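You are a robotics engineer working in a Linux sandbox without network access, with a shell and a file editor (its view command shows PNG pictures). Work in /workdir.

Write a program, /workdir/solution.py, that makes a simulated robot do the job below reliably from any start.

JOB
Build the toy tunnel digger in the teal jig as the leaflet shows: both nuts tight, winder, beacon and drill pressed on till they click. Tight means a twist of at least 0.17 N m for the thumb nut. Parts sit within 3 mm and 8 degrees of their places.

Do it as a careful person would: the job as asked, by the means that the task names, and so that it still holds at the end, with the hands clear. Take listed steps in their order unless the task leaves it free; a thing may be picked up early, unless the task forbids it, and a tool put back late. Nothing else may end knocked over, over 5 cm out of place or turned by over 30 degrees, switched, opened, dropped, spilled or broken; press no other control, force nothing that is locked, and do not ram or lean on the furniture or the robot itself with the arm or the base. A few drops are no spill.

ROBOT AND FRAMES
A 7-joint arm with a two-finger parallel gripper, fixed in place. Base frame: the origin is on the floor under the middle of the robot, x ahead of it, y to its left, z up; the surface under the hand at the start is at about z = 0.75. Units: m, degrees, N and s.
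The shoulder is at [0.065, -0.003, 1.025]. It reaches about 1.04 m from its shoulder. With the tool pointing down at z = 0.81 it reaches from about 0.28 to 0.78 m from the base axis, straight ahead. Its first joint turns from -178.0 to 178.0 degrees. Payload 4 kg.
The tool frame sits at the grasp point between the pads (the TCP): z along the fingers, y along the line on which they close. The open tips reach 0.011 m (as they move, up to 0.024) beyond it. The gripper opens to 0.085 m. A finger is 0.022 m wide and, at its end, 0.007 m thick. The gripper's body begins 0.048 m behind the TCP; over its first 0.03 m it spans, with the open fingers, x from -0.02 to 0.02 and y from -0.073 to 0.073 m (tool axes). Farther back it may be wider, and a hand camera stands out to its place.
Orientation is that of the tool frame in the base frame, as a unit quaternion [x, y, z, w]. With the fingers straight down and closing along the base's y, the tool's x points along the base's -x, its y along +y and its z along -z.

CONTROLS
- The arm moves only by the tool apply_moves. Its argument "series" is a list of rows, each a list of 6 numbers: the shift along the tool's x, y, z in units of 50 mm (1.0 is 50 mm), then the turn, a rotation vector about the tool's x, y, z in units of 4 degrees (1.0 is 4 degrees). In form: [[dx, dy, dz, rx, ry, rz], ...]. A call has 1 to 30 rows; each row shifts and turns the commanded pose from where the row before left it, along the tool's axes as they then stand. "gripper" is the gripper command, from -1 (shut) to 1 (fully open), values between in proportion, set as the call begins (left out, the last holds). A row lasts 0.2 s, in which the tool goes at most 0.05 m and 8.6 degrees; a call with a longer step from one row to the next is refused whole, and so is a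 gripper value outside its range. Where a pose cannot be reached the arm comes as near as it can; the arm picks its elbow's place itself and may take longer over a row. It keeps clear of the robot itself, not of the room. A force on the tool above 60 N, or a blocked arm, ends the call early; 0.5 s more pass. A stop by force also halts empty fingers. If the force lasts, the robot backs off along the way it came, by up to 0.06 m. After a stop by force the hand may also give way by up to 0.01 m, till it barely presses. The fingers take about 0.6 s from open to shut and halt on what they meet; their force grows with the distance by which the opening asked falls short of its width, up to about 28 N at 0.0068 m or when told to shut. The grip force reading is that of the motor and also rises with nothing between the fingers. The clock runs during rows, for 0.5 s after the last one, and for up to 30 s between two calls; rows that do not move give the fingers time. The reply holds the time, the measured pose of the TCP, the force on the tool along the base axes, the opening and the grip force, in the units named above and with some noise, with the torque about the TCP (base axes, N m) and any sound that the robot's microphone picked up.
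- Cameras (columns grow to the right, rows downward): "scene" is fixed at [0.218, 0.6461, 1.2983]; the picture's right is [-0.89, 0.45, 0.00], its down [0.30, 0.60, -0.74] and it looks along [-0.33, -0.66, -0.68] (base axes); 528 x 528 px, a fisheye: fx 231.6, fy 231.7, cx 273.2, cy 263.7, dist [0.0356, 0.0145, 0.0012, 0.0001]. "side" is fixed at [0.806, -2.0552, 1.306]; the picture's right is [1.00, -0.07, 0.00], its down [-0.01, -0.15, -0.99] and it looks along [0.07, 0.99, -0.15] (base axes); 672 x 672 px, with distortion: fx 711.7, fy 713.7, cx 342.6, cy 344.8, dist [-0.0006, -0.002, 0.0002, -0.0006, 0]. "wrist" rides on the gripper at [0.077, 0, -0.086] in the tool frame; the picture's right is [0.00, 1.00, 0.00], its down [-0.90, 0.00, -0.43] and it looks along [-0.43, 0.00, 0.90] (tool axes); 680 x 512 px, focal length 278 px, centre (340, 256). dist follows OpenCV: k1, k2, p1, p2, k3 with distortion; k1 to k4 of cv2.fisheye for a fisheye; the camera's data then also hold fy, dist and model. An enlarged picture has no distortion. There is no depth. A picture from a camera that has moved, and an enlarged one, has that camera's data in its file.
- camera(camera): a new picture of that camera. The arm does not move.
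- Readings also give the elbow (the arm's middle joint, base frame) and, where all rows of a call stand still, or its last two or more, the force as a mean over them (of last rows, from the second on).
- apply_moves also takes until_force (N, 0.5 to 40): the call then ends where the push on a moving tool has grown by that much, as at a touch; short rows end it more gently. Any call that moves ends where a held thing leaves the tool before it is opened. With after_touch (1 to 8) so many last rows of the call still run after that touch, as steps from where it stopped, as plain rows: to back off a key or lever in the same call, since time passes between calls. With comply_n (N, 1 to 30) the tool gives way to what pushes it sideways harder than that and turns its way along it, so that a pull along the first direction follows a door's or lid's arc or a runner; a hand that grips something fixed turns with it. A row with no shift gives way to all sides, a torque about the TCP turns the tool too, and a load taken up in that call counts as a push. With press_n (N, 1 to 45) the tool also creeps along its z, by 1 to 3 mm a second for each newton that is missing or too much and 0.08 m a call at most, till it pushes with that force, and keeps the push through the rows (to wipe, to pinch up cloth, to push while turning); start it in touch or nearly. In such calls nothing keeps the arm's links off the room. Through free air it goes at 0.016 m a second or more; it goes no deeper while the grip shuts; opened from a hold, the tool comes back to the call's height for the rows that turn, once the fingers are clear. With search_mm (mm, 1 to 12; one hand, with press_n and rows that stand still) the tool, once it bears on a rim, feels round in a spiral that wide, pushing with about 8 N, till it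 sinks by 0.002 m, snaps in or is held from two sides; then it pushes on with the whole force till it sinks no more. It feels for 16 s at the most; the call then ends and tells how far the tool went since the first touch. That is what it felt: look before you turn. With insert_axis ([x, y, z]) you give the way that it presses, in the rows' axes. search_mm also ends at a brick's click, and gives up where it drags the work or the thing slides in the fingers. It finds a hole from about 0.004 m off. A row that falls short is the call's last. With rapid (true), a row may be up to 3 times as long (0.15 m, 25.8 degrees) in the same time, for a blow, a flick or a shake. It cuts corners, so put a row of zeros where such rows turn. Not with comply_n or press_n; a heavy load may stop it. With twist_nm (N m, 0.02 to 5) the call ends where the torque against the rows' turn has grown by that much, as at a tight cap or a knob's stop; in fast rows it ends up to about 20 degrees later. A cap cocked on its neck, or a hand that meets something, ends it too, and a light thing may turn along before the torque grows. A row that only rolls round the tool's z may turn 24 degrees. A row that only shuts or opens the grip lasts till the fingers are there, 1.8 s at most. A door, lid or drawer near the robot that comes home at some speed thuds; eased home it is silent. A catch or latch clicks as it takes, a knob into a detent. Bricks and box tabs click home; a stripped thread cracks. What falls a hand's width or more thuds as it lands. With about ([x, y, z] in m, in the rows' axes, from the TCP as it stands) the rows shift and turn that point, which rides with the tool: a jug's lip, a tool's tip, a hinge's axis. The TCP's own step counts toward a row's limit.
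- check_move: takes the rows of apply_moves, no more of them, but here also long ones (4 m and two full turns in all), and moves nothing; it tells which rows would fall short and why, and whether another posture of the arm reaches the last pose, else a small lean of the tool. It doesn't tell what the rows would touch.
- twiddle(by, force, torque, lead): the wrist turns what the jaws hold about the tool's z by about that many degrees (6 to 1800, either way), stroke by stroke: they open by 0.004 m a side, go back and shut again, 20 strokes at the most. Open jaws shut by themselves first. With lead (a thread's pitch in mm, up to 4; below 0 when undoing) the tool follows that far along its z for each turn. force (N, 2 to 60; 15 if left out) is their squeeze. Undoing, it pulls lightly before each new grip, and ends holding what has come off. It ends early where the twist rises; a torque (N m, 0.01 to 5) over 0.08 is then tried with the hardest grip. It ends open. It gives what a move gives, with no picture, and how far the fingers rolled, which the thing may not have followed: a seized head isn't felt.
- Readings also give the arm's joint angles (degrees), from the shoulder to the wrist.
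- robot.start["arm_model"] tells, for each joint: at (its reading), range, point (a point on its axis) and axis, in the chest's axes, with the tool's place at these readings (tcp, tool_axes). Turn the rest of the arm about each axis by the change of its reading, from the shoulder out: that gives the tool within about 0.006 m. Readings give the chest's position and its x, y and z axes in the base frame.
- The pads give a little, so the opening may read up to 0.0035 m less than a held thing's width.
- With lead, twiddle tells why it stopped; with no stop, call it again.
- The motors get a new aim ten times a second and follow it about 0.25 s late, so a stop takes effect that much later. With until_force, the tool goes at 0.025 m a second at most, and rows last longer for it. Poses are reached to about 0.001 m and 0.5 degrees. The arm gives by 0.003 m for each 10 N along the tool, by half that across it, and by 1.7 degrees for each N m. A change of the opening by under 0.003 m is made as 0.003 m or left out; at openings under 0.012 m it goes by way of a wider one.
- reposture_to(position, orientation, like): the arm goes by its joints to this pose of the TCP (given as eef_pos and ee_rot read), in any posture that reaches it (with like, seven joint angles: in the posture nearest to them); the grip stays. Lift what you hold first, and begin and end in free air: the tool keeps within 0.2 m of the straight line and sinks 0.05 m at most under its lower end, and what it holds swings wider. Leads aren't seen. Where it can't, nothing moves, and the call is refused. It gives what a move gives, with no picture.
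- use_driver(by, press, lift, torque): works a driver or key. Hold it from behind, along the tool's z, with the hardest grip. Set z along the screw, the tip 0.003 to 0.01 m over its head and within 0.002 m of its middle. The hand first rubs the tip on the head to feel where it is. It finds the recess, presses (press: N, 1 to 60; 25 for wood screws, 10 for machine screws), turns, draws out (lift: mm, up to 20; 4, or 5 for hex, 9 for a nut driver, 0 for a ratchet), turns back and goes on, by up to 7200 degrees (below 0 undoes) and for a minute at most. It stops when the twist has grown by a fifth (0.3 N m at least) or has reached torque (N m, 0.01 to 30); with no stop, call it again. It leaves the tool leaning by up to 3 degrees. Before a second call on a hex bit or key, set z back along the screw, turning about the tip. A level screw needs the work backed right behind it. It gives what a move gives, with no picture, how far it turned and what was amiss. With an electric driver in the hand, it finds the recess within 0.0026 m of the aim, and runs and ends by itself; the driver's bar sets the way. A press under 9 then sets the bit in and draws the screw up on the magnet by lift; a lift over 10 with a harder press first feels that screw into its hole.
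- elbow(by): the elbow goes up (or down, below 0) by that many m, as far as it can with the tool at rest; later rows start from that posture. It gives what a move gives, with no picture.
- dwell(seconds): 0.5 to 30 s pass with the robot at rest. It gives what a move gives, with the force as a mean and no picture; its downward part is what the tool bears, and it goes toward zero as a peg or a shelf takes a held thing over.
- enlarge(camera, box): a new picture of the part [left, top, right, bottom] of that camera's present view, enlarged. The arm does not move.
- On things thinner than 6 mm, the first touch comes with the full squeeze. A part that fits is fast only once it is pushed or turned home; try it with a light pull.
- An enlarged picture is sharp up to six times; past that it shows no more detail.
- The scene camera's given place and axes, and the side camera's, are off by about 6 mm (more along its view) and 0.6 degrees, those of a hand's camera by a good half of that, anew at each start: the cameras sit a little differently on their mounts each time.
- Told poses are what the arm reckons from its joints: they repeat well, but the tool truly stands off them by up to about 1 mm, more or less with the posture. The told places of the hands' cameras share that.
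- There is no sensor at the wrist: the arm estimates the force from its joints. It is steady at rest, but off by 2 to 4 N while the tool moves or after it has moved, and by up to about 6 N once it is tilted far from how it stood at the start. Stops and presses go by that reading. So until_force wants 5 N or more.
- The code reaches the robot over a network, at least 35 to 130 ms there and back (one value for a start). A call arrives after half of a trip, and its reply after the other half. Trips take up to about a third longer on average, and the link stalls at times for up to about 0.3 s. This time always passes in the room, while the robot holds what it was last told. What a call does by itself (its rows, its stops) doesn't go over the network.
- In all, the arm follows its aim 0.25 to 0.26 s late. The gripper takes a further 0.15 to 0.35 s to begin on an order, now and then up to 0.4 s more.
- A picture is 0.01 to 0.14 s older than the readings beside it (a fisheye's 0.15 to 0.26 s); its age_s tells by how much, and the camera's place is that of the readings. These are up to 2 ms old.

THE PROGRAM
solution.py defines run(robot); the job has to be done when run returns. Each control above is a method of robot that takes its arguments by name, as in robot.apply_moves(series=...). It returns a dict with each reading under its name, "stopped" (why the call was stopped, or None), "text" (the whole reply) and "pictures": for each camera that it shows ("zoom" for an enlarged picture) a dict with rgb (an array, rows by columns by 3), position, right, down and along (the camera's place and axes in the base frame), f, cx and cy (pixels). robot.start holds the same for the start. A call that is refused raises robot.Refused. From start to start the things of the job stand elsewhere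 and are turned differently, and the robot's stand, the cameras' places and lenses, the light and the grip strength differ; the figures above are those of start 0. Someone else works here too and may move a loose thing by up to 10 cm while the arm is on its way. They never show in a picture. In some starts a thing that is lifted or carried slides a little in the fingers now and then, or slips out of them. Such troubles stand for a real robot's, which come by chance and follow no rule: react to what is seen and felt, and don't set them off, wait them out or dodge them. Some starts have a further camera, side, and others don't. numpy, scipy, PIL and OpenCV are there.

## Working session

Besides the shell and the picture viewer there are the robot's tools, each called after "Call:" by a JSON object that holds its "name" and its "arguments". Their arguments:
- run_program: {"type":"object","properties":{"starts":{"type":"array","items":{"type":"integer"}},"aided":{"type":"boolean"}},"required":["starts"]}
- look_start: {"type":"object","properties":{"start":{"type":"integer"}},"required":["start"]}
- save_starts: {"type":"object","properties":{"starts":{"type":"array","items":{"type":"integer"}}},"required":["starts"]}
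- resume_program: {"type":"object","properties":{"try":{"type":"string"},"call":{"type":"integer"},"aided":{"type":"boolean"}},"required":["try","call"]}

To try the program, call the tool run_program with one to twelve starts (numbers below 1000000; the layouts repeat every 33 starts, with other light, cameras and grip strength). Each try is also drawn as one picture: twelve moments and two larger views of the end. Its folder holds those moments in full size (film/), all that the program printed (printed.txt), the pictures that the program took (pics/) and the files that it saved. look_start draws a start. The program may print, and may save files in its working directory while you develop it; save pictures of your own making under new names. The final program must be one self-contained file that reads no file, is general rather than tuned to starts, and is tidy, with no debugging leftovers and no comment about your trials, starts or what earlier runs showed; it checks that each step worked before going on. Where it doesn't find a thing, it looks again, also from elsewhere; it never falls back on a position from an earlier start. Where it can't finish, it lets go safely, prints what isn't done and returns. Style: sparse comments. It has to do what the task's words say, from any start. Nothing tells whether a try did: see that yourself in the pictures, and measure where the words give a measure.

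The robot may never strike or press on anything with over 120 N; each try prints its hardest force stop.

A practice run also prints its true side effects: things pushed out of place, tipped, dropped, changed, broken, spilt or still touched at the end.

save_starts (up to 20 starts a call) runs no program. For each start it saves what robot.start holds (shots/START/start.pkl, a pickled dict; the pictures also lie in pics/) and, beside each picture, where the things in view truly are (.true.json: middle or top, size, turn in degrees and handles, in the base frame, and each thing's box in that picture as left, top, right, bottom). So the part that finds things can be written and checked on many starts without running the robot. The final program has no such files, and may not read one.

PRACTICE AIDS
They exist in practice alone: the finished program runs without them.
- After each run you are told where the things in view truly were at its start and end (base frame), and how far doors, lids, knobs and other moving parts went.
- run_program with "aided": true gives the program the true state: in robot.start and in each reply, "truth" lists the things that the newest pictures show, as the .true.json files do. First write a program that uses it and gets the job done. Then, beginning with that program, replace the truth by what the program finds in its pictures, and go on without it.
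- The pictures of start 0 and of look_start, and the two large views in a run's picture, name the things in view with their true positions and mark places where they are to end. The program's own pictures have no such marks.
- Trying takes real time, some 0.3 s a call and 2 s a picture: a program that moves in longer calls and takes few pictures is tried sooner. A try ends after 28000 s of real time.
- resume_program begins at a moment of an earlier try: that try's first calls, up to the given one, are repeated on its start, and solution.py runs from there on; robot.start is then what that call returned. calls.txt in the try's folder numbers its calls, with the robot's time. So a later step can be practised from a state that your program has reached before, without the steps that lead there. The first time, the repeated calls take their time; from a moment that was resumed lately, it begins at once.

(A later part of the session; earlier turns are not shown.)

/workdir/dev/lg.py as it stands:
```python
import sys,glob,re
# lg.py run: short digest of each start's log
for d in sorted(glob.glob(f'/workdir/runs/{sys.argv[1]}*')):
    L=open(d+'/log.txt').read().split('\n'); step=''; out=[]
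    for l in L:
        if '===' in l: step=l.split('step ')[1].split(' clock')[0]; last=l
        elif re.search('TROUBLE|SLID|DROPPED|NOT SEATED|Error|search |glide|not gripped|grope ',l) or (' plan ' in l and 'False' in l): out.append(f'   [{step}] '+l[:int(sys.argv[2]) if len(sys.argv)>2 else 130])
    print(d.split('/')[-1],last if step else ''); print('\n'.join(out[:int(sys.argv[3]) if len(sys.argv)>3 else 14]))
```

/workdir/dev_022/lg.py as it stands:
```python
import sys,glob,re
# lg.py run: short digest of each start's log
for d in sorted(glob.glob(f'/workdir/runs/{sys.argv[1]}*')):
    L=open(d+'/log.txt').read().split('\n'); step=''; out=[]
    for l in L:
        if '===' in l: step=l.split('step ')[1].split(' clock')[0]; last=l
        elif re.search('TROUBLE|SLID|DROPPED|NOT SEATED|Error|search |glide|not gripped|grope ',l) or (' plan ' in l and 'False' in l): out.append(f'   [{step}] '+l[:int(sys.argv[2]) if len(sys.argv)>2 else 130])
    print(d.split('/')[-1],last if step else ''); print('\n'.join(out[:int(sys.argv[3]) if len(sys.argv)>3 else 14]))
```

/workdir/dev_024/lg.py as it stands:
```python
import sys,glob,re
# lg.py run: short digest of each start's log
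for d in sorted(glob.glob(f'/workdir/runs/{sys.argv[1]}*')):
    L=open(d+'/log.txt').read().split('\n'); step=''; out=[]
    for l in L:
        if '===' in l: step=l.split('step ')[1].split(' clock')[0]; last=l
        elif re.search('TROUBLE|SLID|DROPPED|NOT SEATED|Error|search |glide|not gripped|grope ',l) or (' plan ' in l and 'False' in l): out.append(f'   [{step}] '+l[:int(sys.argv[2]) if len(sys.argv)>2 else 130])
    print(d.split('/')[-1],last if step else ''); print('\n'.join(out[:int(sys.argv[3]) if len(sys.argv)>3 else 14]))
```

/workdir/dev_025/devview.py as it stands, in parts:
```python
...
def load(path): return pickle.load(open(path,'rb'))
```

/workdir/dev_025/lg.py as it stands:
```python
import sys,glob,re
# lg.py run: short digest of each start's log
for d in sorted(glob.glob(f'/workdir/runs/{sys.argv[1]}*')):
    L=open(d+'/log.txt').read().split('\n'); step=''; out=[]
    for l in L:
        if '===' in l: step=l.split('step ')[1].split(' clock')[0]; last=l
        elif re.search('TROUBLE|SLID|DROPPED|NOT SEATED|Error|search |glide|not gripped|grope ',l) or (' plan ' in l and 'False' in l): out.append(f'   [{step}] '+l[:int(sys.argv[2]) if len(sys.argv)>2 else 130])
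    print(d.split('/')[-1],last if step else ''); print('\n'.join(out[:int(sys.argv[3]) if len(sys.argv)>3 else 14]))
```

```bash
cd /workdir/dev && sed -n '/=== step 8/,$p' ../runs/025_start27/log.txt | cut -c1-230 | head -70; cat ../runs/025_start35/log.txt | cut -c1-150 | head -30; ls ../runs/025_start35/pics | head -20
```

```text
180 === step 8 nut clock 329.90 real 554.32
180 plan nut 4.44 0.00 1.54 0.90 True tilt 0.00 roll -89.84
184 inspect nut (0.62) 150 moved (-0.609 -0.196 0.00) 2.68e-09
190 glide stopped stopped in row 4: the held thing left the tool; the commanded pose is now the measured one (0.147 30.48) (26.90 43.70 22.70 76.60 -17.50 62.80 -77.20) ()
190 TROUBLE the nut slipped out
191 DROPPED nut (0.135 -0.046 0.123) ()
193 search nut 1 ((0.4 (0.208 -0.285 13.93)) (0.39 (0.825 -0.211 -0.574)) (0.37 (0.823 -0.202 13.52)))
200 study nut 3 0.012 (0.48 0.42 0.42 0.41 0.41 0.41 0.4 0.4 0.4 0.4 0.36 0.35) (0.00 (0.136 -0.0464 0.0067))
200 plan nut 4.08 0.00 1.18 0.90 True tilt 0.00 roll -89.76
203 inspect nut (0.65) 150 moved (-0.363 0.838 0.00) 1.05e-09
210 toy shell 0.836 0.833 246 (-0.064 0.207 0.00) -0.034
210 hold 0.824 (0.428 0.062 -0.003) 0.3 | 0.703 (0.055 0.058 0.267) 0.8 | 0.638 (0.617 0.043 -0.354) 0.4 | w 24.90 
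210 peg 0.666 57 (0.153 -0.864 0.00)
213 insert (-0.2 0.3 10.80) force (-0.215 -0.777 -0.3) ()
214   grope 
215   groped (-3.10 -1.50 7.10) force (3.80 1.80 -3.90) ()
219 toy shell 0.886 0.889 191 (-0.2 -1.20 0.00) 1.42
219 placed nut 0.848 0.848 153 (-0.314 0.1 0.013) 4.85e-10 free 0.85 (-0.218 0.071 0.223) (-0.124 -0.035 0.00)
298 stroke 12 180 24.51 h 0.132 at (-0.447 0.255 -0.305) w 23.50 F (-1.90 -1.00 0.6) (0.28 -0.6 -0.16) () stopped in row 3: the torque grew by the amount asked; the commanded pose is now the measured one
304 stroke 13 180 29.76 h 0.0492 at (0.403 0.819 -0.505) w 24.10 F (-1.90 -1.40 0.6) (0.29 -0.56 -0.13) () stopped in row 3: the torque grew by the amount asked; the commanded pose is now the measured one
310 stroke 14 180 32.79 h 0.00 at (0.12 0.537 -0.205) w 24.10 F (-1.20 -0.2 -2.00) (0.11 -0.29 -0.05) () stopped in row 3: the torque grew by the amount asked; the commanded pose is now the measured one
313 toy shell 0.797 0.812 365 (1.30 -0.5 -0.00) -1.12
313 placed nut 0.868 0.867 120 (-0.2 1.20 0.00) 1.05e-09 free 0.869 (-0.4 1.30 0.6) (-0.203 -0.248 -0.00)
313 === step 9 nut clock 591.40 real 1042.54
313 plan nut 2.87 0.00 0.427 0.438 True tilt 0.00 roll -3.94
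316 inspect nut (0.6) 150 moved (-0.448 -0.327 0.00) 3.36e-09
323 toy shell 0.788 0.789 273 (0.029 -0.127 -0.00) -0.0909
323 hold 0.816 (-0.332 -0.089 -0.009) -0.5 | 0.729 (0.018 -0.067 -0.686) -0.2 | 0.655 (0.173 -0.056 -0.867) -0.2 | w 24.10 
323 peg 0.752 60 (-0.314 0.586 0.00)
326 insert (0.3 -0.2 11.00) force (0.2 -2.30 -0.1) ()
327   grope 
328   groped (1.10 0.6 9.00) force (-1.20 -0.8 -5.60) ()
331 toy shell 0.161 0.282 269 (-1.80 -11.80 -0.00) 2.39
331 hold 0.803 (-0.365 0.22 -0.017) -0.7 | 0.746 (0.059 0.316 -1.00) 0.00 | 0.51 (0.7 0.3 -1.70) -0.4 | w 24.10 
331 peg 0.00 0 (-0.2 -3.40 -0.00)
333 toy shell 0.0305 0.086 299 (1.90 5.40 0.00) -2.98
333 hold 0.782 (-0.085 0.086 -0.019) -0.2 | 0.688 (0.074 0.089 -0.574) 0.4 | 0.613 (0.5 0.1 -1.10) 0.1 | w 24.10 
337 insert (-0.5 -0.00 -2.40) force (0.00 -1.10 -0.00) ()
338 TROUBLE the nut is upside down: its thread does not catch
340 hold 0.57 (0.037 -0.135 -0.006) 0.2 | 0.507 (0.051 -0.098 -0.456) 0.9 | 0.459 (0.6 -0.1 -1.10) 0.6 | w 24.10 
345 plan nut 14.32 1.00 1.79 0.82 False tilt 45.00 roll -145.73
351 inspect nut (0.47 0.44 0.46 0.48) 153 moved (-0.5 2.40 0.00) 98.68
351 plan nut 14.27 1.00 1.74 0.82 False tilt 45.00 roll -143.97
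354 inspect nut (0.53 0.44 0.45 0.46) 150 moved (0.022 -0.064 -0.00) 1.98
363 hold 0.407 (0.005 -0.211 0.011) 0.9 | 0.408 (-0.549 0.03 -0.549) 5.50 | 0.328 (-0.396 -0.284 0.749) 0.7 | w 24.10 SLID
368 plan nut 8.70 0.92 1.43 1.90 False tilt 34.00 roll 33.57
373 inspect nut (0.61 0.14 0.58 0.09) 153 moved (-2.40 -2.20 0.00) 0.96
383 hold 0.551 (0.523 0.582 0.754) 0.7 | 0.467 (0.721 0.423 -0.45) 2.10 | 0.42 (-4.90 0.7 3.50) 11.40 | w 24.90 
388 plan nut 2.45 0.00 0.0101 0.443 True tilt 0.00 roll -4.03
393 inspect nut (0.65) 150 moved (0.888 -0.223 0.00) 1.62e-09
401 toy shell 0.0454 0.0562 266 (-0.6 2.20 -0.00) -1.58
401 hold 0.622 (-0.548 -0.201 -0.009) -0.4 | 0.554 (-0.007 -0.099 -0.99) -0.2 | 0.495 (-0.093 -0.18 -0.855) -0.2 | w 24.90 
403 toy shell 0.0251 0.0799 278 (-1.10 5.70 -0.00) -2.96
403 hold 0.646 (0.655 0.054 0.004) -0.1 | 0.556 (0.088 0.04 0.677) 0.3 | 0.504 (0.73 0.07 -0.049) -0.2 | w 24.90 
407 insert (-0.1 0.2 -2.30) force (-0.3 -1.90 -0.2) ()
408 TROUBLE the nut is upside down: its thread does not catch
410 hold 0.775 (-0.391 0.151 -0.01) 0.2 | 0.666 (-0.015 0.187 -0.636) 0.3 | 0.599 (-0.206 0.199 -0.428) 0.5 | w 24.90 
415 plan nut 14.32 1.00 1.79 0.82 False tilt 45.00 roll -145.73
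421 inspect nut (0.58 0.53 0.56 0.58) 153 moved (1.10 0.8 -0.00) 10.27
421 plan nut 14.58 1.00 2.05 0.82 False tilt 45.00 roll -143.05
425 inspect nut (0.6 0.56 0.58 0.58) 153 moved (0.165 -0.21 0.00) 6.58
425 plan nut 14.29 1.00 1.76 0.82 False tilt 45.00 roll -144.55
428 inspect nut (0.58 0.53 0.55 0.58) 150 moved (-0.306 0.091 -0.00) 13.17
428 plan nut 14.30 1.00 1.77 0.82 False tilt 45.00 roll -145.06
431 inspect nut (0.59 0.55 0.55 0.55) 150 moved (0.125 -0.12 -0.00) 17.57
431 plan nut 14.28 1.00 1.75 0.82 False tilt 45.00 roll -144.39
434 inspect nut (0.61 0.56 0.57 0.55) 150 moved (0.177 -0.027 -0.00) 1.00
443 hold 0.572 (-0.529 -0.337 0.527) -0.1 | 0.347 (-1.00 -0.2 -1.00) 5.70 | 0.573 (-3.80 -0.4 2.70) 5.50 | w 24.90 SLID
448 plan nut 8.70 0.92 1.43 1.90 False tilt 34.00 roll 33.57
453 inspect nut (0.63 0.13 0.51 0.16) 153 moved (1.00 1.20 0.00) 0.336
1 glide stopped None (0.0712 123.87) (133.00 -64.20 56.30 89.90 66.10 117.30 175.10) ()
2 glide stopped None (0.0711 123.12) (133.00 -64.20 56.10 90.00 66.10 117.30 175.50) ()
3 glide stopped None (0.071 123.21) (133.00 -64.20 56.10 90.00 66.10 117.30 175.50) ()
4 glide stopped None (0.117 122.30) (133.10 -64.20 56.20 90.60 66.20 117.20 175.60) ()
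5 glide stopped None (0.118 121.89) (132.80 -64.20 55.80 91.10 66.10 116.90 175.60) ()
6 glide stopped None (0.118 121.89) (132.90 -64.10 55.80 91.20 66.10 116.90 175.50) ()
7 glide stopped None (0.168 121.39) (133.20 -64.60 55.30 91.20 66.40 117.50 175.70) ()
8 glide stopped None (0.169 121.39) (133.30 -64.60 55.30 91.40 66.30 117.40 175.40) ()
9 glide stopped None (0.168 120.83) (133.20 -64.60 55.10 92.10 66.60 117.00 175.50) ()
10 glide stopped None (0.304 159.62) (133.40 -64.50 55.00 92.40 66.40 116.90 175.40) ()
11 glide stopped None (0.302 158.88) (133.80 -64.90 54.30 92.70 66.40 117.50 175.40) ()
12 glide stopped None (0.299 158.37) (134.10 -64.90 54.40 93.00 66.40 117.30 175.30) ()
13 glide stopped None (0.328 157.95) (134.00 -64.80 54.10 93.80 66.60 117.00 175.30) ()
14 glide stopped None (0.327 157.54) (134.10 -64.80 54.00 94.00 66.40 117.00 175.50) ()
15 glide stopped None (0.325 157.04) (134.20 -64.80 53.90 94.00 66.40 116.90 175.70) ()
16 glide stopped None (0.359 157.37) (134.50 -64.70 54.00 94.10 66.30 116.80 175.40) ()
17 glide stopped None (0.359 156.76) (134.90 -65.20 53.40 94.20 66.50 117.50 175.40) ()
18 glide stopped None (0.356 156.34) (135.20 -65.20 53.40 94.10 66.50 117.50 175.60) ()
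19 glide stopped None (0.332 78.56) (135.00 -65.00 53.30 94.70 66.50 117.50 175.40) ()
20 glide stopped None (0.331 78.56) (134.80 -65.00 53.20 94.80 66.40 117.50 175.30) ()
21 glide stopped None (0.33 78.56) (134.70 -65.10 53.20 95.10 66.30 117.40 175.20) ()
22 glide stopped None (0.362 77.01) (134.40 -65.10 52.90 95.80 66.40 117.30 175.20) ()
23 glide stopped None (0.361 77.01) (134.30 -65.10 52.80 95.90 66.30 117.30 175.20) ()
24 glide stopped None (0.36 77.01) (134.10 -65.10 52.70 95.90 66.20 117.40 175.30) ()
25 glide stopped None (0.396 75.93) (134.00 -65.00 52.60 96.40 66.30 117.40 175.60) ()
26 glide stopped None (0.396 75.93) (133.90 -65.00 52.50 96.50 66.20 117.40 175.50) ()
27 glide stopped None (0.396 76.09) (133.80 -65.10 52.50 96.70 66.20 117.40 175.40) ()
28 glide stopped None (0.157 134.92) (133.80 -65.10 52.20 96.90 66.20 117.20 175.50) ()
29 glide stopped None (0.157 134.41) (133.80 -65.10 52.10 97.10 66.10 117.20 175.80) ()
30 glide stopped None (0.156 134.41) (133.90 -65.10 52.20 97.30 66.00 117.10 175.50) ()
000_scene.json
000_scene.png
000_side.json
000_side.png
000_wrist.json
000_wrist.png
```

```bash
cd /workdir/dev && python lg.py 025 110 12 | grep -v "measured" | head -120
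```

```text
025_start12 535 === step 16 drill clock 971.10 real 1617.69
   [0 chassis] 28 plan chassis 8.94 2.80 0.7 0.428 False tilt 12.00 roll 11.52
   [1 axle] 77 hold 0.145 (0.503 -0.005 -0.001) 0.8 | 0.302 (0.4 0.3 5.40) -1.70 | 0.374 (-2.20 0.7 1.90) 3.50 | w 13.90 S
   [9 nut] 321   grope 
   [11 seat] 456   grope stopped in row 2: it sank and bears again, or is held from two sides; 
025_start18 679 === step 16 drill clock 1158.00 real 1806.89
   [0 chassis] 28 plan chassis 10.13 3.10 0.712 0.638 False tilt 24.00 roll 0.195
   [3 motor] 117   grope stopped in row 2: it sank and bears again, or is held from two sides; 
   [7 shell] 175 plan shell 7.22 0.6 0.881 0.627 False tilt 24.00 roll 19.66
   [11 seat] 580 hold 0.654 (-2.10 -0.4 -0.00) 0.7 | 0.521 (0.6 0.1 6.40) -12.00 | 0.659 (-1.80 -0.6 -0.5) 0.9 | w 24.20 SL
   [15 pipe] 650 TROUBLE the pipe slipped out
   [15 pipe] 651 DROPPED pipe (0.339 -0.105 0.091) ()
   [15 pipe] 653 search pipe 1 ((0.55 (27.70 -44.41 0.97)) (0.2 (-48.25 74.78 9.29)) (0.16 (15.55 -79.97 9.31)))
025_start27 313 === step 9 nut clock 591.40 real 1042.54
   [2 axle] 80 hold 0.179 (0.166 0.034 -0.001) 0.3 | 0.348 (0.1 -0.3 9.00) -5.40 | 0.491 (-1.60 -0.1 2.10) 1.80 | w 14.00 
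   [8 nut] 190 TROUBLE the nut slipped out
   [8 nut] 191 DROPPED nut (0.135 -0.046 0.123) ()
   [8 nut] 193 search nut 1 ((0.4 (0.208 -0.285 13.93)) (0.39 (0.825 -0.211 -0.574)) (0.37 (0.823 -0.202 13.52)))
   [8 nut] 214   grope 
   [9 nut] 327   grope 
   [9 nut] 338 TROUBLE the nut is upside down: its thread does not catch
   [9 nut] 345 plan nut 14.32 1.00 1.79 0.82 False tilt 45.00 roll -145.73
   [9 nut] 351 plan nut 14.27 1.00 1.74 0.82 False tilt 45.00 roll -143.97
   [9 nut] 363 hold 0.407 (0.005 -0.211 0.011) 0.9 | 0.408 (-0.549 0.03 -0.549) 5.50 | 0.328 (-0.396 -0.284 0.749) 0.7 | 
   [9 nut] 368 plan nut 8.70 0.92 1.43 1.90 False tilt 34.00 roll 33.57
025_start28 580 === step 16 drill clock 975.60 real 1662.45
   [] 30 search red gear 1 ((0.37 (-1.79 0.416 0.813)) (0.37 (-1.80 0.417 0.824)) (0.37 (-1.82 0.416 0.825)))
   [] 39 search blue gear 1 ((0.36 (-1.09 1.66 0.591)) (0.36 (-1.10 1.66 0.597)) (0.36 (-1.11 1.65 0.606)))
   [6 shaft] 164 hold 0.416 (-0.164 0.147 0.012) -1.30 | 0.434 (-0.1 0.2 1.40) -1.50 | 0.432 (-0.9 0.5 2.50) 0.7 | w 13.90 
   [8 nut] 208   grope stopped in row 2: it sank and bears again, or is held from two sides; 
   [9 nut] 338 hold 0.255 (0.868 0.029 0.00) 0.7 | 0.627 (0.00 -0.00 3.80) -0.00 | 0.557 (-0.2 0.2 3.90) 0.3 | w 24.80 SL
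   [11 seat] 482   grope stopped in row 2: it sank and bears again, or is held from two sides; 
   [14 pipe] 532 TROUBLE the pipe slipped out
   [14 pipe] 533 DROPPED pipe (0.336 -0.021 0.071) (heard: snap)
   [14 pipe] 535 search pipe 1 ((0.55 (4.47 -4.85 0.93)) (0.08 (-109.32 15.23 9.47)) (0.08 (-109.32 15.23 9.47)))
025_start32 596 === step 16 drill clock 1042.70 real 1727.50
   [] 2 glide stopped None (0.0076 19.74) (73.80 -11.70 -22.00 115.10 -10.10 48.80 29.20) ()
   [] 3 glide stopped None (0.0078 19.82) (73.80 -11.70 -22.00 115.00 -10.10 48.80 29.30) ()
   [] 4 glide stopped None (0.00774 19.82) (73.80 -11.70 -22.00 115.00 -10.10 48.80 29.30) ()
   [] 5 glide stopped None (0.109 16.74) (79.40 10.70 -28.70 85.70 6.80 67.50 4.40) ()
   [] 35 search red gear 1 ((0.38 (-3.65 -9.59 0.0233)) (0.38 (-3.63 -9.61 -0.00187)) (0.37 (-3.65 -9.58 0.0422)))
   [0 chassis] 58 hold 0.389 (-0.058 0.546 0.013) -0.2 | 0.395 (-0.2 0.576 -0.405) 0.00 | 0.161 (-5.90 0.00 0.2) 2.00 | w 55.
   [3 motor] 116   grope 
   [3 motor] 124   grope stopped in row 2: it sank and bears again, or is held from two sides; 
   [7 shell] 184 search shell 1 ((0.51 (3.12 -30.66 0.316)) (0.51 (3.12 -30.66 0.316)) (0.42 (3.52 -30.18 0.271)))
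   [12 cab] 516 hold 0.295 (-0.221 -0.211 -0.003) 0.6 | 0.299 (-0.00 -0.1 2.70) -2.90 | 0.534 (0.1 -0.2 4.30) -0.2 | w 44.
   [13 beacon] 523 plan beacon 7.72 1.17 0.818 0.672 False tilt 36.00 roll -87.27
025_start35 
   [] 1 glide stopped None (0.0712 123.87) (133.00 -64.20 56.30 89.90 66.10 117.30 175.10) ()
   [] 2 glide stopped None (0.0711 123.12) (133.00 -64.20 56.10 90.00 66.10 117.30 175.50) ()
   [] 3 glide stopped None (0.071 123.21) (133.00 -64.20 56.10 90.00 66.10 117.30 175.50) ()
   [] 4 glide stopped None (0.117 122.30) (133.10 -64.20 56.20 90.60 66.20 117.20 175.60) ()
   [] 5 glide stopped None (0.118 121.89) (132.80 -64.20 55.80 91.10 66.10 116.90 175.60) ()
   [] 6 glide stopped None (0.118 121.89) (132.90 -64.10 55.80 91.20 66.10 116.90 175.50) ()
   [] 7 glide stopped None (0.168 121.39) (133.20 -64.60 55.30 91.20 66.40 117.50 175.70) ()
   [] 8 glide stopped None (0.169 121.39) (133.30 -64.60 55.30 91.40 66.30 117.40 175.40) ()
   [] 9 glide stopped None (0.168 120.83) (133.20 -64.60 55.10 92.10 66.60 117.00 175.50) ()
   [] 10 glide stopped None (0.304 159.62) (133.40 -64.50 55.00 92.40 66.40 116.90 175.40) ()
   [] 11 glide stopped None (0.302 158.88) (133.80 -64.90 54.30 92.70 66.40 117.50 175.40) ()
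   [] 12 glide stopped None (0.299 158.37) (134.10 -64.90 54.40 93.00 66.40 117.30 175.30) ()
025_start36 558 === step 16 drill clock 994.70 real 1706.62
   [0 chassis] 28 plan chassis 7.67 0.9 1.01 0.717 False tilt 36.00 roll -99.04
   [0 chassis] 39 hold 0.343 (-0.111 -0.568 0.022) -0.3 | 0.521 (-0.358 -0.765 -0.68) 0.2 | 0.344 (-2.40 -0.8 0.9) 0.3 | w 56
   [0 chassis] 55 hold 0.355 (-0.265 0.205 0.032) 0.4 | 0.446 (-0.1 0.5 2.30) -2.10 | 0.48 (-1.00 0.7 3.40) 0.1 | w 56.20 SLI
   [9 nut] 326   grope 
   [11 seat] 465   grope stopped in row 2: it sank and bears again, or is held from two sides; 
   [12 cab] 478 TROUBLE the cab slipped out
   [12 cab] 479 DROPPED cab (0.279 -0.072 0.099) ()
   [12 cab] 481 search cab 1 ((0.59 (23.94 -47.96 -0.284)) (0.59 (23.94 -47.96 -0.284)) (0.53 (24.19 -48.81 -0.00717)))
   [16 drill] 572 hold 0.64 (-0.278 0.096 0.006) -0.2 | 0.662 (-0.2 0.1 -1.20) -1.60 | 0.591 (-0.3 0.1 -1.10) -1.40 | w 71.0
025_start38 545 === step 16 drill clock 956.80 real 1636.11
   [] 30 search red gear 1 ((0.4 (-0.107 0.323 0.394)) (0.4 (-0.113 0.322 0.394)) (0.4 (-0.123 0.32 0.401)))
   [16 drill] 551 search drill 1 ((0.85 (-19.08 43.89 34.83)) (0.85 (-19.09 43.89 34.84)) (0.2 (-15.01 5.64 33.48)))
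025_start42 637 === step 16 drill clock 1155.50 real 1846.33
   [] 31 search red gear 1 ((0.36 (0.289 0.102 0.24)) (0.36 (0.289 0.102 0.24)) (0.22 (0.191 0.759 0.111)))
   [] 48 TROUBLE the nut slipped out
   [] 49 DROPPED nut (0.453 -0.176 0.053) ()
   [] 51 search nut 1 ((0.34 (6.38 14.72 12.17)) (0.34 (6.38 14.72 12.17)) (0.33 (13.42 26.82 12.19)))
   [2 axle] 105 hold 0.216 (0.406 -0.158 0.002) 0.7 | 0.447 (0.4 0.4 2.10) -0.9 | 0.41 (-6.20 0.6 1.70) 8.70 | w 13.90 SLI
   [9 nut] 323 plan nut 10.85 0.5 0.126 0.215 False tilt 0.00 roll 44.52
   [9 nut] 340 plan nut 8.00 0.9 1.70 0.694 False tilt 54.00 roll 136.97
   [11 seat] 488 plan seat 8.03 0.6 0.9 0.364 False tilt 12.00 roll 52.28
   [12 cab] 531 TROUBLE the cab slipped out
   [12 cab] 532 DROPPED cab (0.091 -0.024 0.166) (heard: thud)
025_start44 570 === step 16 drill clock 964.90 real 1549.60
   [11 seat] 471 hold 0.572 (-1.70 0.4 -0.00) -0.8 | 0.577 (-0.037 0.415 -0.361) -3.90 | 0.582 (-2.20 0.3 -0.1) 0.5 | w 24.
   [12 cab] 478 plan cab 6.93 0.5 0.888 0.69 False tilt 36.00 roll 115.22
   [12 cab] 490 hold 0.353 (0.68 0.006 -0.488) -1.70 | 0.311 (2.30 0.2 3.00) 20.30 | 0.357 (1.60 0.2 -1.40) 5.70 | w 44.00
025_start49 572 === step 16 drill clock 979.30 real 1598.66
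   [] 35 search blue gear 1 ((0.35 (-0.259 0.251 0.281)) (0.35 (-0.26 0.252 0.28)) (0.34 (-0.255 0.262 0.29)))
   [4 red gear] 123 TROUBLE the red gear slipped out
   [4 red gear] 124 DROPPED red gear (-0.215 -0.155 0.083) ()
   [4 red gear] 126 search red gear 1 ((0.33 (-26.89 31.76 0.447)) (0.33 (-26.83 31.72 0.51)) (0.33 (-26.87 31.75 0.468)))
   [7 shell] 201 hold 0.103 (0.169 -0.195 0.071) -0.2 | 0.173 (-1.30 0.2 2.80) 15.60 | 0.427 (0.8 -0.5 9.60) -6.60 | w 56.4
   [7 shell] 203 hold 0.542 (0.029 0.236 0.029) -0.1 | 0.512 (-0.52 0.389 0.605) 0.3 | 0.589 (-2.50 0.9 2.00) 1.80 | w 56.4
   [9 nut] 334   grope 
   [10 winder] 439 glide stopped None (0.00701 0.93) (-24.10 57.10 6.40 51.90 -5.80 71.10 -61.30) ()
   [13 beacon] 505 TROUBLE the beacon slipped out
   [13 beacon] 506 DROPPED beacon (0.196 -0.109 0.112) (heard: thud)
025_start56 516 === step 16 drill clock 914.60 real 1516.46
   [11 seat] 440   grope stopped in row 2: it sank and bears again, or is held from two sides; 
```

```bash
cd /workdir/dev && for d in ../runs/025_* ../runs/024_*; do sed -n '/=== step 8/,/=== step 10/p' $d/log.txt | grep -E " insert | groped " | awk -v d=${d: -11} '{printf "%s", (NR==1? d " ":"") ($2=="groped"? "G":" | ") $3 " " $4 " " $5 " f" $9}END{print ""}'; done; sed -n '326,329p' ../runs/025_start27/replies.txt | cut -c1-900; sed -n '213,215p' ../runs/025_start27/replies.txt | cut -c1-900
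```

```text
025_start12  | (0.2 0.2 6.60) f1.70) | (-0.1 -0.5 11.20) f-0.3)G(-1.50 0.6 7.30) f-2.30)
025_start18  | (0.4 0.3 5.60) f-1.00) | (-0.2 0.00 5.70) f-0.9)
025_start27  | (-0.2 0.3 10.80) f-0.3)G(-3.10 -1.50 7.10) f-3.90) | (0.3 -0.2 11.00) f-0.1)G(1.10 0.6 9.00) f-5.60) | (-0.5 -0.00 -2.40) f-0.00) | (-0.1 0.2 -2.30) f-0.2) | (0.4 -0.5 -1.60) f0.2) | (0.2 0.2 -1.50) f-0.1) | (-0.3 0.3 -2.40) f-0.4)
025_start28  | (-0.6 0.3 11.80) f0.7)G(1.50 -0.1 4.50) f-0.5) | (0.3 0.00 6.60) f-0.5)
025_start32  | (0.3 0.8 5.60) f0.6) | (-0.00 0.1 5.40) f1.30)

025_start36  | (0.9 0.1 5.60) f0.00) | (-0.7 -0.9 9.80) f-1.00)G(-2.40 -3.30 6.50) f-1.90)
025_start38  | (-0.2 0.3 5.10) f-1.50) | (-0.6 0.1 6.60) f-1.70)
025_start42  | (1.30 -0.00 5.40) f0.4) | (-0.2 -0.00 6.20) f1.90)
025_start44  | (0.9 -0.4 5.60) f-0.6) | (-0.5 -0.1 6.10) f-1.00)
025_start49  | (0.8 0.5 5.30) f2.40) | (-0.6 0.4 12.50) f0.6)G(-1.70 -1.00 11.00) f3.30) | (-0.2 -0.5 4.80) f3.40)
025_start56  | (0.8 -0.3 5.80) f-0.8) | (0.1 -0.2 7.20) f-0.1)

024_start17  | (0.3 0.1 6.00) f1.10) | (-0.9 -0.2 6.10) f1.30)
024_start18  | (0.2 0.2 5.80) f-0.3) | (0.1 0.3 5.50) f0.6) | (0.4 0.2 6.40) f0.2) | (-0.1 0.6 13.20) f-0.7)G(-0.9 -5.90 8.70) f-0.4)
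024_start21  | (-0.2 -0.6 6.40) f0.3) | (0.2 0.7 6.20) f0.6)
024_start24  | (0.5 -0.2 5.40) f1.50) | (-0.2 0.1 6.20) f1.30)
024_start25  | (-0.2 -0.5 5.90) f2.00) | (-0.1 0.4 5.80) f3.80)
024_start27  | (0.4 -0.4 5.90) f-0.4) | (0.3 0.3 11.90) f-1.40)G(-1.40 1.10 12.10) f-2.00) | (0.1 0.1 4.90) f-0.5)

024_start29  | (-0.00 0.2 6.00) f-0.4) | (0.1 0.2 6.10) f-0.3)
024_start30  | (1.40 0.4 5.40) f2.90) | (-0.2 0.2 6.80) f2.70)

/024_start5  | (0.5 0.00 5.40) f2.60) | (0.00 0.00 5.60) f2.00)
326 apply_moves {'series': 11, 'until_force': 6} {'stopped': "stopped in row 6: the force on the tool changed by as much as was asked; the commanded pose now lies on the row's line, as far along as the tool got", 'clock': 615.1, 'eef_pos': [0.4842, 0.3299, 0.8741], 'ee_rot': [0.922, 0.387, 0.006, 0.0], 'wrist_force': [-1.5, -1.8, -0.1], 'torque': [0.25, -0.28, -0.08], 'gripper_width': 0.0241, 'grasp_force': 34.9, 'joint angles': [41.0, 39.4, 5.3, 82.6, -3.6, 57.6, 10.7], 'elbow': [0.2651, 0.1711, 1.35], "joints allow a turn about the tool's z of": [220.0, -210.0], 'stopped in row 6': "the force on the tool changed by as much as was asked; the commanded pose now lies on the row's line, as far along as the tool got"} "clock: 615.1\neef_pos: [0.4842, 0.3299, 0.8741]\nee_rot: [0.922, 0.387, 0.006, 0.0]\nwrist_force: [-1.5, -1.8, -0.1]\ntorque: [0.25, -0.28, -0.08]\ngripper_width: 0.0241\ngra
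327 apply_moves {'series': 2, 'press_n': 7, 'search_mm': 3.5, 'insert_axis': [-0.011065228240334676, -0.004644515541225075, 0.9999279920071127]} {'stopped': None, 'clock': 632.7, 'eef_pos': [0.4853, 0.3311, 0.8676], 'ee_rot': [0.922, 0.387, 0.007, 0.001], 'wrist_force': [-3.7, -1.3, 8.6], 'mean force': [-2.46, 0.54, 6.5], 'torque': [0.15, -0.19, 0.01], 'gripper_width': 0.0235, 'grasp_force': 35.2, 'joint angles': [40.5, 40.0, 4.4, 82.8, -3.0, 56.7, 10.1], 'elbow': [0.269, 0.172, 1.347], "joints allow a turn about the tool's z of": [220.0, -210.0], 'the tool went since the first touch': [0.0006, 0.0008, -0.001]} "clock: 632.7\neef_pos: [0.4853, 0.3311, 0.8676]\nee_rot: [0.922, 0.387, 0.007, 0.001]\nwrist_force: [-3.7, -1.3, 8.6]\nmean force: [-2.46, 0.54, 6.5]\ntorque: [0.15, -0.19, 0.01]\ngripper_width: 0.0235\ngrasp_force: 35.2\njoint angles: [40.5, 40.0, 4.4, 82.8, -3.0, 56.7, 10.1]\ne
328 apply_moves {'series': 3} {'stopped': None, 'clock': 634.0, 'eef_pos': [0.4854, 0.33, 0.8721], 'ee_rot': [0.92, 0.392, 0.003, 0.0], 'wrist_force': [-1.4, 0.3, -5.6], 'mean force': [-1.3, 0.19, -4.8], 'torque': [0.23, -0.11, -0.23], 'gripper_width': 0.0235, 'grasp_force': 34.9, 'joint angles': [40.1, 39.8, 4.1, 82.1, -3.0, 57.9, 10.8], 'elbow': [0.2699, 0.17, 1.3481], "joints allow a turn about the tool's z of": [220.0, -210.0]} "clock: 634.0\neef_pos: [0.4854, 0.33, 0.8721]\nee_rot: [0.92, 0.392, 0.003, 0.0]\nwrist_force: [-1.4, 0.3, -5.6]\nmean force: [-1.3, 0.19, -4.8]\ntorque: [0.23, -0.11, -0.23]\ngripper_width: 0.0235\ngrasp_force: 34.9\njoint angles: [40.1, 39.8, 4.1, 82.1, -3.0, 57.9, 10.8]\nelbow: [0.2699, 0.17, 1.3481]\njoints allow a turn about the tool's z of: [220.0, -210.0]\nchest position: [0.0001, 0.0002, 1.0247]\nchest axes: [[1.0, 0.0, -0.0001], [0.0, 1.0, 0.0], [0.0
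329 apply_moves {'series': 7, 'until_force': 20} {'stopped': None, 'clock': 636.0, 'eef_pos': [0.4849, 0.3304, 0.8983], 'ee_rot': [0.92, 0.392, 0.004, 0.001], 'wrist_force': [-0.1, -0.5, -5.9], 'torque': [0.3, 0.04, -0.22], 'gripper_width': 0.0241, 'grasp_force': 34.9, 'joint angles': [40.3, 37.9, 4.2, 80.4, -2.7, 61.3, 10.4], 'elbow': [0.261, 0.1629, 1.357], "joints allow a turn about the tool's z of": [220.0, -210.0]} "clock: 636.0\neef_pos: [0.4849, 0.3304, 0.8983]\nee_rot: [0.92, 0.392, 0.004, 0.001]\nwrist_force: [-0.1, -0.5, -5.9]\ntorque: [0.3, 0.04, -0.22]\ngripper_width: 0.0241\ngrasp_force: 34.9\njoint angles: [40.3, 37.9, 4.2, 80.4, -2.7, 61.3, 10.4]\nelbow: [0.261, 0.1629, 1.357]\njoints allow a turn about the tool's z of: [220.0, -210.0]\nchest position: [0.0001, 0.0002, 1.0247]\nchest axes: [[1.0, 0.0, -0.0001], [0.0, 1.0, 0.0], [0.0001, 0.0, 1.0]]"
213 apply_moves {'series': 11, 'until_force': 6} {'stopped': "stopped in row 6: the force on the tool changed by as much as was asked; the commanded pose now lies on the row's line, as far along as the tool got", 'clock': 398.3, 'eef_pos': [0.5421, 0.2733, 0.8737], 'ee_rot': [0.925, -0.38, -0.002, -0.002], 'wrist_force': [-0.7, -0.4, -0.3], 'torque': [0.17, -0.3, -0.07], 'gripper_width': 0.0249, 'grasp_force': 34.8, 'joint angles': [33.4, 41.8, 7.5, 77.9, -6.1, 60.7, -69.4], 'elbow': [0.2981, 0.15, 1.3381], "joints allow a turn about the tool's z of": [140.0, -290.0], 'stopped in row 6': "the force on the tool changed by as much as was asked; the commanded pose now lies on the row's line, as far along as the tool got"} "clock: 398.3\neef_pos: [0.5421, 0.2733, 0.8737]\nee_rot: [0.925, -0.38, -0.002, -0.002]\nwrist_force: [-0.7, -0.4, -0.3]\ntorque: [0.17, -0.3, -0.07]\ngripper_width: 0.02
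214 apply_moves {'series': 2, 'press_n': 7, 'search_mm': 3.5, 'insert_axis': [0.005219827745684394, 0.0021799280623739426, 0.9999840005279828]} {'stopped': None, 'clock': 415.9, 'eef_pos': [0.5407, 0.2728, 0.8665], 'ee_rot': [0.91, -0.414, 0.001, -0.001], 'wrist_force': [2.5, -4.5, 6.9], 'mean force': [-1.41, -0.1, 6.15], 'torque': [-0.14, -0.24, -0.06], 'gripper_width': 0.0241, 'grasp_force': 34.7, 'joint angles': [34.5, 42.1, 9.0, 79.0, -7.0, 59.2, -73.2], 'elbow': [0.2962, 0.156, 1.336], "joints allow a turn about the tool's z of": [130.0, -290.0], 'the tool went since the first touch': [-0.0012, -0.0001, -0.002]} "clock: 415.9\neef_pos: [0.5407, 0.2728, 0.8665]\nee_rot: [0.91, -0.414, 0.001, -0.001]\nwrist_force: [2.5, -4.5, 6.9]\nmean force: [-1.41, -0.1, 6.15]\ntorque: [-0.14, -0.24, -0.06]\ngripper_width: 0.0241\ngrasp_force: 34.7\njoint angles: [34.5, 42.1, 9.0, 79.0, -7.0, 59.2,
215 apply_moves {'series': 3} {'stopped': None, 'clock': 417.2, 'eef_pos': [0.5388, 0.2741, 0.87], 'ee_rot': [0.91, -0.414, -0.001, -0.001], 'wrist_force': [3.9, -1.4, -3.9], 'mean force': [3.62, -1.45, -3.69], 'torque': [0.01, -0.33, -0.25], 'gripper_width': 0.0241, 'grasp_force': 35.2, 'joint angles': [34.5, 41.8, 8.9, 78.8, -7.1, 59.9, -73.2], 'elbow': [0.2949, 0.155, 1.338], "joints allow a turn about the tool's z of": [130.0, -290.0]} "clock: 417.2\neef_pos: [0.5388, 0.2741, 0.87]\nee_rot: [0.91, -0.414, -0.001, -0.001]\nwrist_force: [3.9, -1.4, -3.9]\nmean force: [3.62, -1.45, -3.69]\ntorque: [0.01, -0.33, -0.25]\ngripper_width: 0.0241\ngrasp_force: 35.2\njoint angles: [34.5, 41.8, 8.9, 78.8, -7.1, 59.9, -73.2]\nelbow: [0.2949, 0.155, 1.338]\njoints allow a turn about the tool's z of: [130.0, -290.0]\nchest position: [0.0001, 0.0002, 1.0247]\nchest axes: [[1.0, 0.0, -0.0001], [0.0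,
```

```bash
cd /workdir/dev && head -2 ../runs/025_start35/replies.txt | cut -c1-900; head -5 ../runs/025_start32/replies.txt | cut -c1-420; python - <<'EOF'
import pickle,glob,numpy as np
for s in (0,2,32):
    d=pickle.load(open(f'/workdir/shots/{s}/start.pkl','rb')); print(s,d['eef_pos'],d['joint angles'])
print(d['arm_model'])
EOF
```

```text
1 apply_moves {'series': 11} {'stopped': None, 'clock': 2.8, 'eef_pos': [0.4907, -0.0405, 1.0671], 'ee_rot': [-0.431, 0.901, -0.028, 0.046], 'wrist_force': [1.1, 1.0, 0.6], 'torque': [-0.19, 0.27, -0.1], 'gripper_width': 0.0851, 'grasp_force': 0.0, 'joint angles': [133.0, -64.2, 56.3, 89.9, 66.1, 117.3, 175.1], 'elbow': [0.323, -0.27, 1.2129], 'out of reach, approached as far as the arm can': 'row 7 (row 7: joint 6, 7 at its end (1 is at the shoulder); short by 0.003 m and 4.0 degrees)', "joints allow a turn about the tool's z of": [360.0, 0.0]} "clock: 2.8\neef_pos: [0.4907, -0.0405, 1.0671]\nee_rot: [-0.431, 0.901, -0.028, 0.046]\nwrist_force: [1.1, 1.0, 0.6]\ntorque: [-0.19, 0.27, -0.1]\ngripper_width: 0.0851\ngrasp_force: 0.0\njoint angles: [133.0, -64.2, 56.3, 89.9, 66.1, 117.3, 175.1]\nelbow: [0.323, -0.27, 1.2129]\nout of reach, approached as far as the arm can: row 7 (row 7: join
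2 apply_moves {'series': 18} {'stopped': None, 'clock': 3.6, 'eef_pos': [0.4905, -0.0395, 1.0674], 'ee_rot': [-0.437, 0.898, -0.028, 0.047], 'wrist_force': [1.4, 0.3, -1.1], 'torque': [-0.03, 0.28, -0.03], 'gripper_width': 0.0851, 'grasp_force': 0.1, 'joint angles': [133.0, -64.2, 56.1, 90.0, 66.1, 117.3, 175.5], 'elbow': [0.323, -0.27, 1.2129], 'out of reach, approached as far as the arm can': 'row 1 (row 1: joint 6, 7 at its end (1 is at the shoulder); short by 0.005 m and 7.0 degrees)', "joints allow a turn about the tool's z of": [360.0, 0.0]} "clock: 3.6\neef_pos: [0.4905, -0.0395, 1.0674]\nee_rot: [-0.437, 0.898, -0.028, 0.047]\nwrist_force: [1.4, 0.3, -1.1]\ntorque: [-0.03, 0.28, -0.03]\ngripper_width: 0.0851\ngrasp_force: 0.1\njoint angles: [133.0, -64.2, 56.1, 90.0, 66.1, 117.3, 175.5]\nelbow: [0.323, -0.27, 1.2129]\nout of reach, approached as far as the arm can: row 1 (row 1: 
1 apply_moves {'series': 8} {'stopped': None, 'clock': 3.0, 'eef_pos': [-0.0025, 0.2746, 1.0974], 'ee_rot': [0.119, 0.991, 0.055, -0.021], 'wrist_force': [0.9, 2.5, 0.4], 'torque': [-0.33, 0.04, -0.03], 'gripper_width': 0.0853, 'grasp_force': 0.0, 'joint angles': [80.9, -9.2, -17.3, 105.2, -3.5, 76.9, 68.7], 'elbow': [0.0549, -0.0688, 1.44], "joints allow a turn about the tool's z of": [160.0, -20.0]} "clock: 3.0\nee
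2 apply_moves {'series': 11} {'stopped': None, 'clock': 5.0, 'eef_pos': [-0.0213, 0.3564, 1.0845], 'ee_rot': [0.48, 0.845, 0.174, -0.162], 'wrist_force': [0.4, 0.9, -0.1], 'torque': [-0.23, -0.08, 0.35], 'gripper_width': 0.0853, 'grasp_force': 0.0, 'joint angles': [73.8, -11.7, -22.0, 115.1, -10.1, 48.8, 29.2], 'elbow': [0.041, -0.0861, 1.4359], 'out of reach, approached as far as the arm can': "row 7 (row 7: the arm
3 apply_moves {'series': 5} {'stopped': None, 'clock': 5.8, 'eef_pos': [-0.0212, 0.3566, 1.0846], 'ee_rot': [0.479, 0.845, 0.174, -0.162], 'wrist_force': [0.5, 0.9, 0.0], 'torque': [-0.25, -0.06, 0.36], 'gripper_width': 0.0853, 'grasp_force': 0.1, 'joint angles': [73.8, -11.7, -22.0, 115.0, -10.1, 48.8, 29.3], 'elbow': [0.041, -0.0861, 1.4359], 'out of reach, approached as far as the arm can': "row 1 (row 1: the arm 
4 apply_moves {'series': 5} {'stopped': None, 'clock': 6.6, 'eef_pos': [-0.0212, 0.3566, 1.0845], 'ee_rot': [0.479, 0.845, 0.174, -0.162], 'wrist_force': [0.4, 0.9, -0.1], 'torque': [-0.25, -0.08, 0.35], 'gripper_width': 0.0853, 'grasp_force': 0.0, 'joint angles': [73.8, -11.7, -22.0, 115.0, -10.1, 48.8, 29.3], 'elbow': [0.041, -0.0861, 1.4359], 'out of reach, approached as far as the arm can': "row 1 (row 1: the arm
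5 apply_moves {'series': 12} {'stopped': None, 'clock': 8.3, 'eef_pos': [-0.0451, 0.4584, 1.1157], 'ee_rot': [0.546, 0.824, 0.104, -0.11], 'wrist_force': [0.3, -0.7, -0.3], 'torque': [-0.01, -0.05, 0.19], 'gripper_width': 0.0853, 'grasp_force': 0.0, 'joint angles': [79.4, 10.7, -28.7, 85.7, 6.8, 67.5, 4.4], 'elbow': [0.0801, 0.073, 1.439], 'out of reach, approached as far as the arm can': "row 6 (row 6: the arm would
0 [0.277, 0.3935, 1.0] [60.5, 21.4, -0.6, 88.5, 0.2, 70.0, 118.9]
2 [0.4558, 0.0609, 1.1025] [-39.6, 34.8, -88.1, 81.0, 35.1, 96.3, 136.4]
32 [-0.026, 0.3753, 1.1014] [87.3, 10.8, -19.2, 84.9, 3.6, 84.8, 73.6]
{'at': [87.27, 10.83, -19.2, 84.87, 3.56, 84.83, 73.59], 'range': [[-175.0, 175.0], [-126.0, 126.0], [-175.0, 175.0], [2.0, 145.0], [-175.0, 175.0], [-117.0, 117.0], [-175.0, 175.0]], 'point': [[0.06, 0.0, -0.1284], [0.0654, -0.0003, 0.0], [0.0736, 0.0389, 0.2066], [0.0694, 0.0767, 0.4137], [0.0044, 0.274, 0.3955], [-0.0256, 0.3751, 0.3861], [-0.0259, 0.3752, 0.2186]], 'axis': [[0.0, 0.0, 1.0], [-0.9989, 0.0477, 0.0], [-0.009, -0.1877, -0.9822], [-0.9587, -0.2776, 0.0618], [0.2823, -0.9552, 0.089], [-0.959, -0.2834, 0.0], [0.0003, -0.001, 1.0]], 'slides': [False, False, False, False, False, False, False], 'tcp': [-0.0259, 0.3754, 0.0766], 'tool_axes': [[-1.0, -0.001, 0.0003], [-0.001, 1.0, 0.001], [-0.0003, 0.001, -1.0]]}
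```

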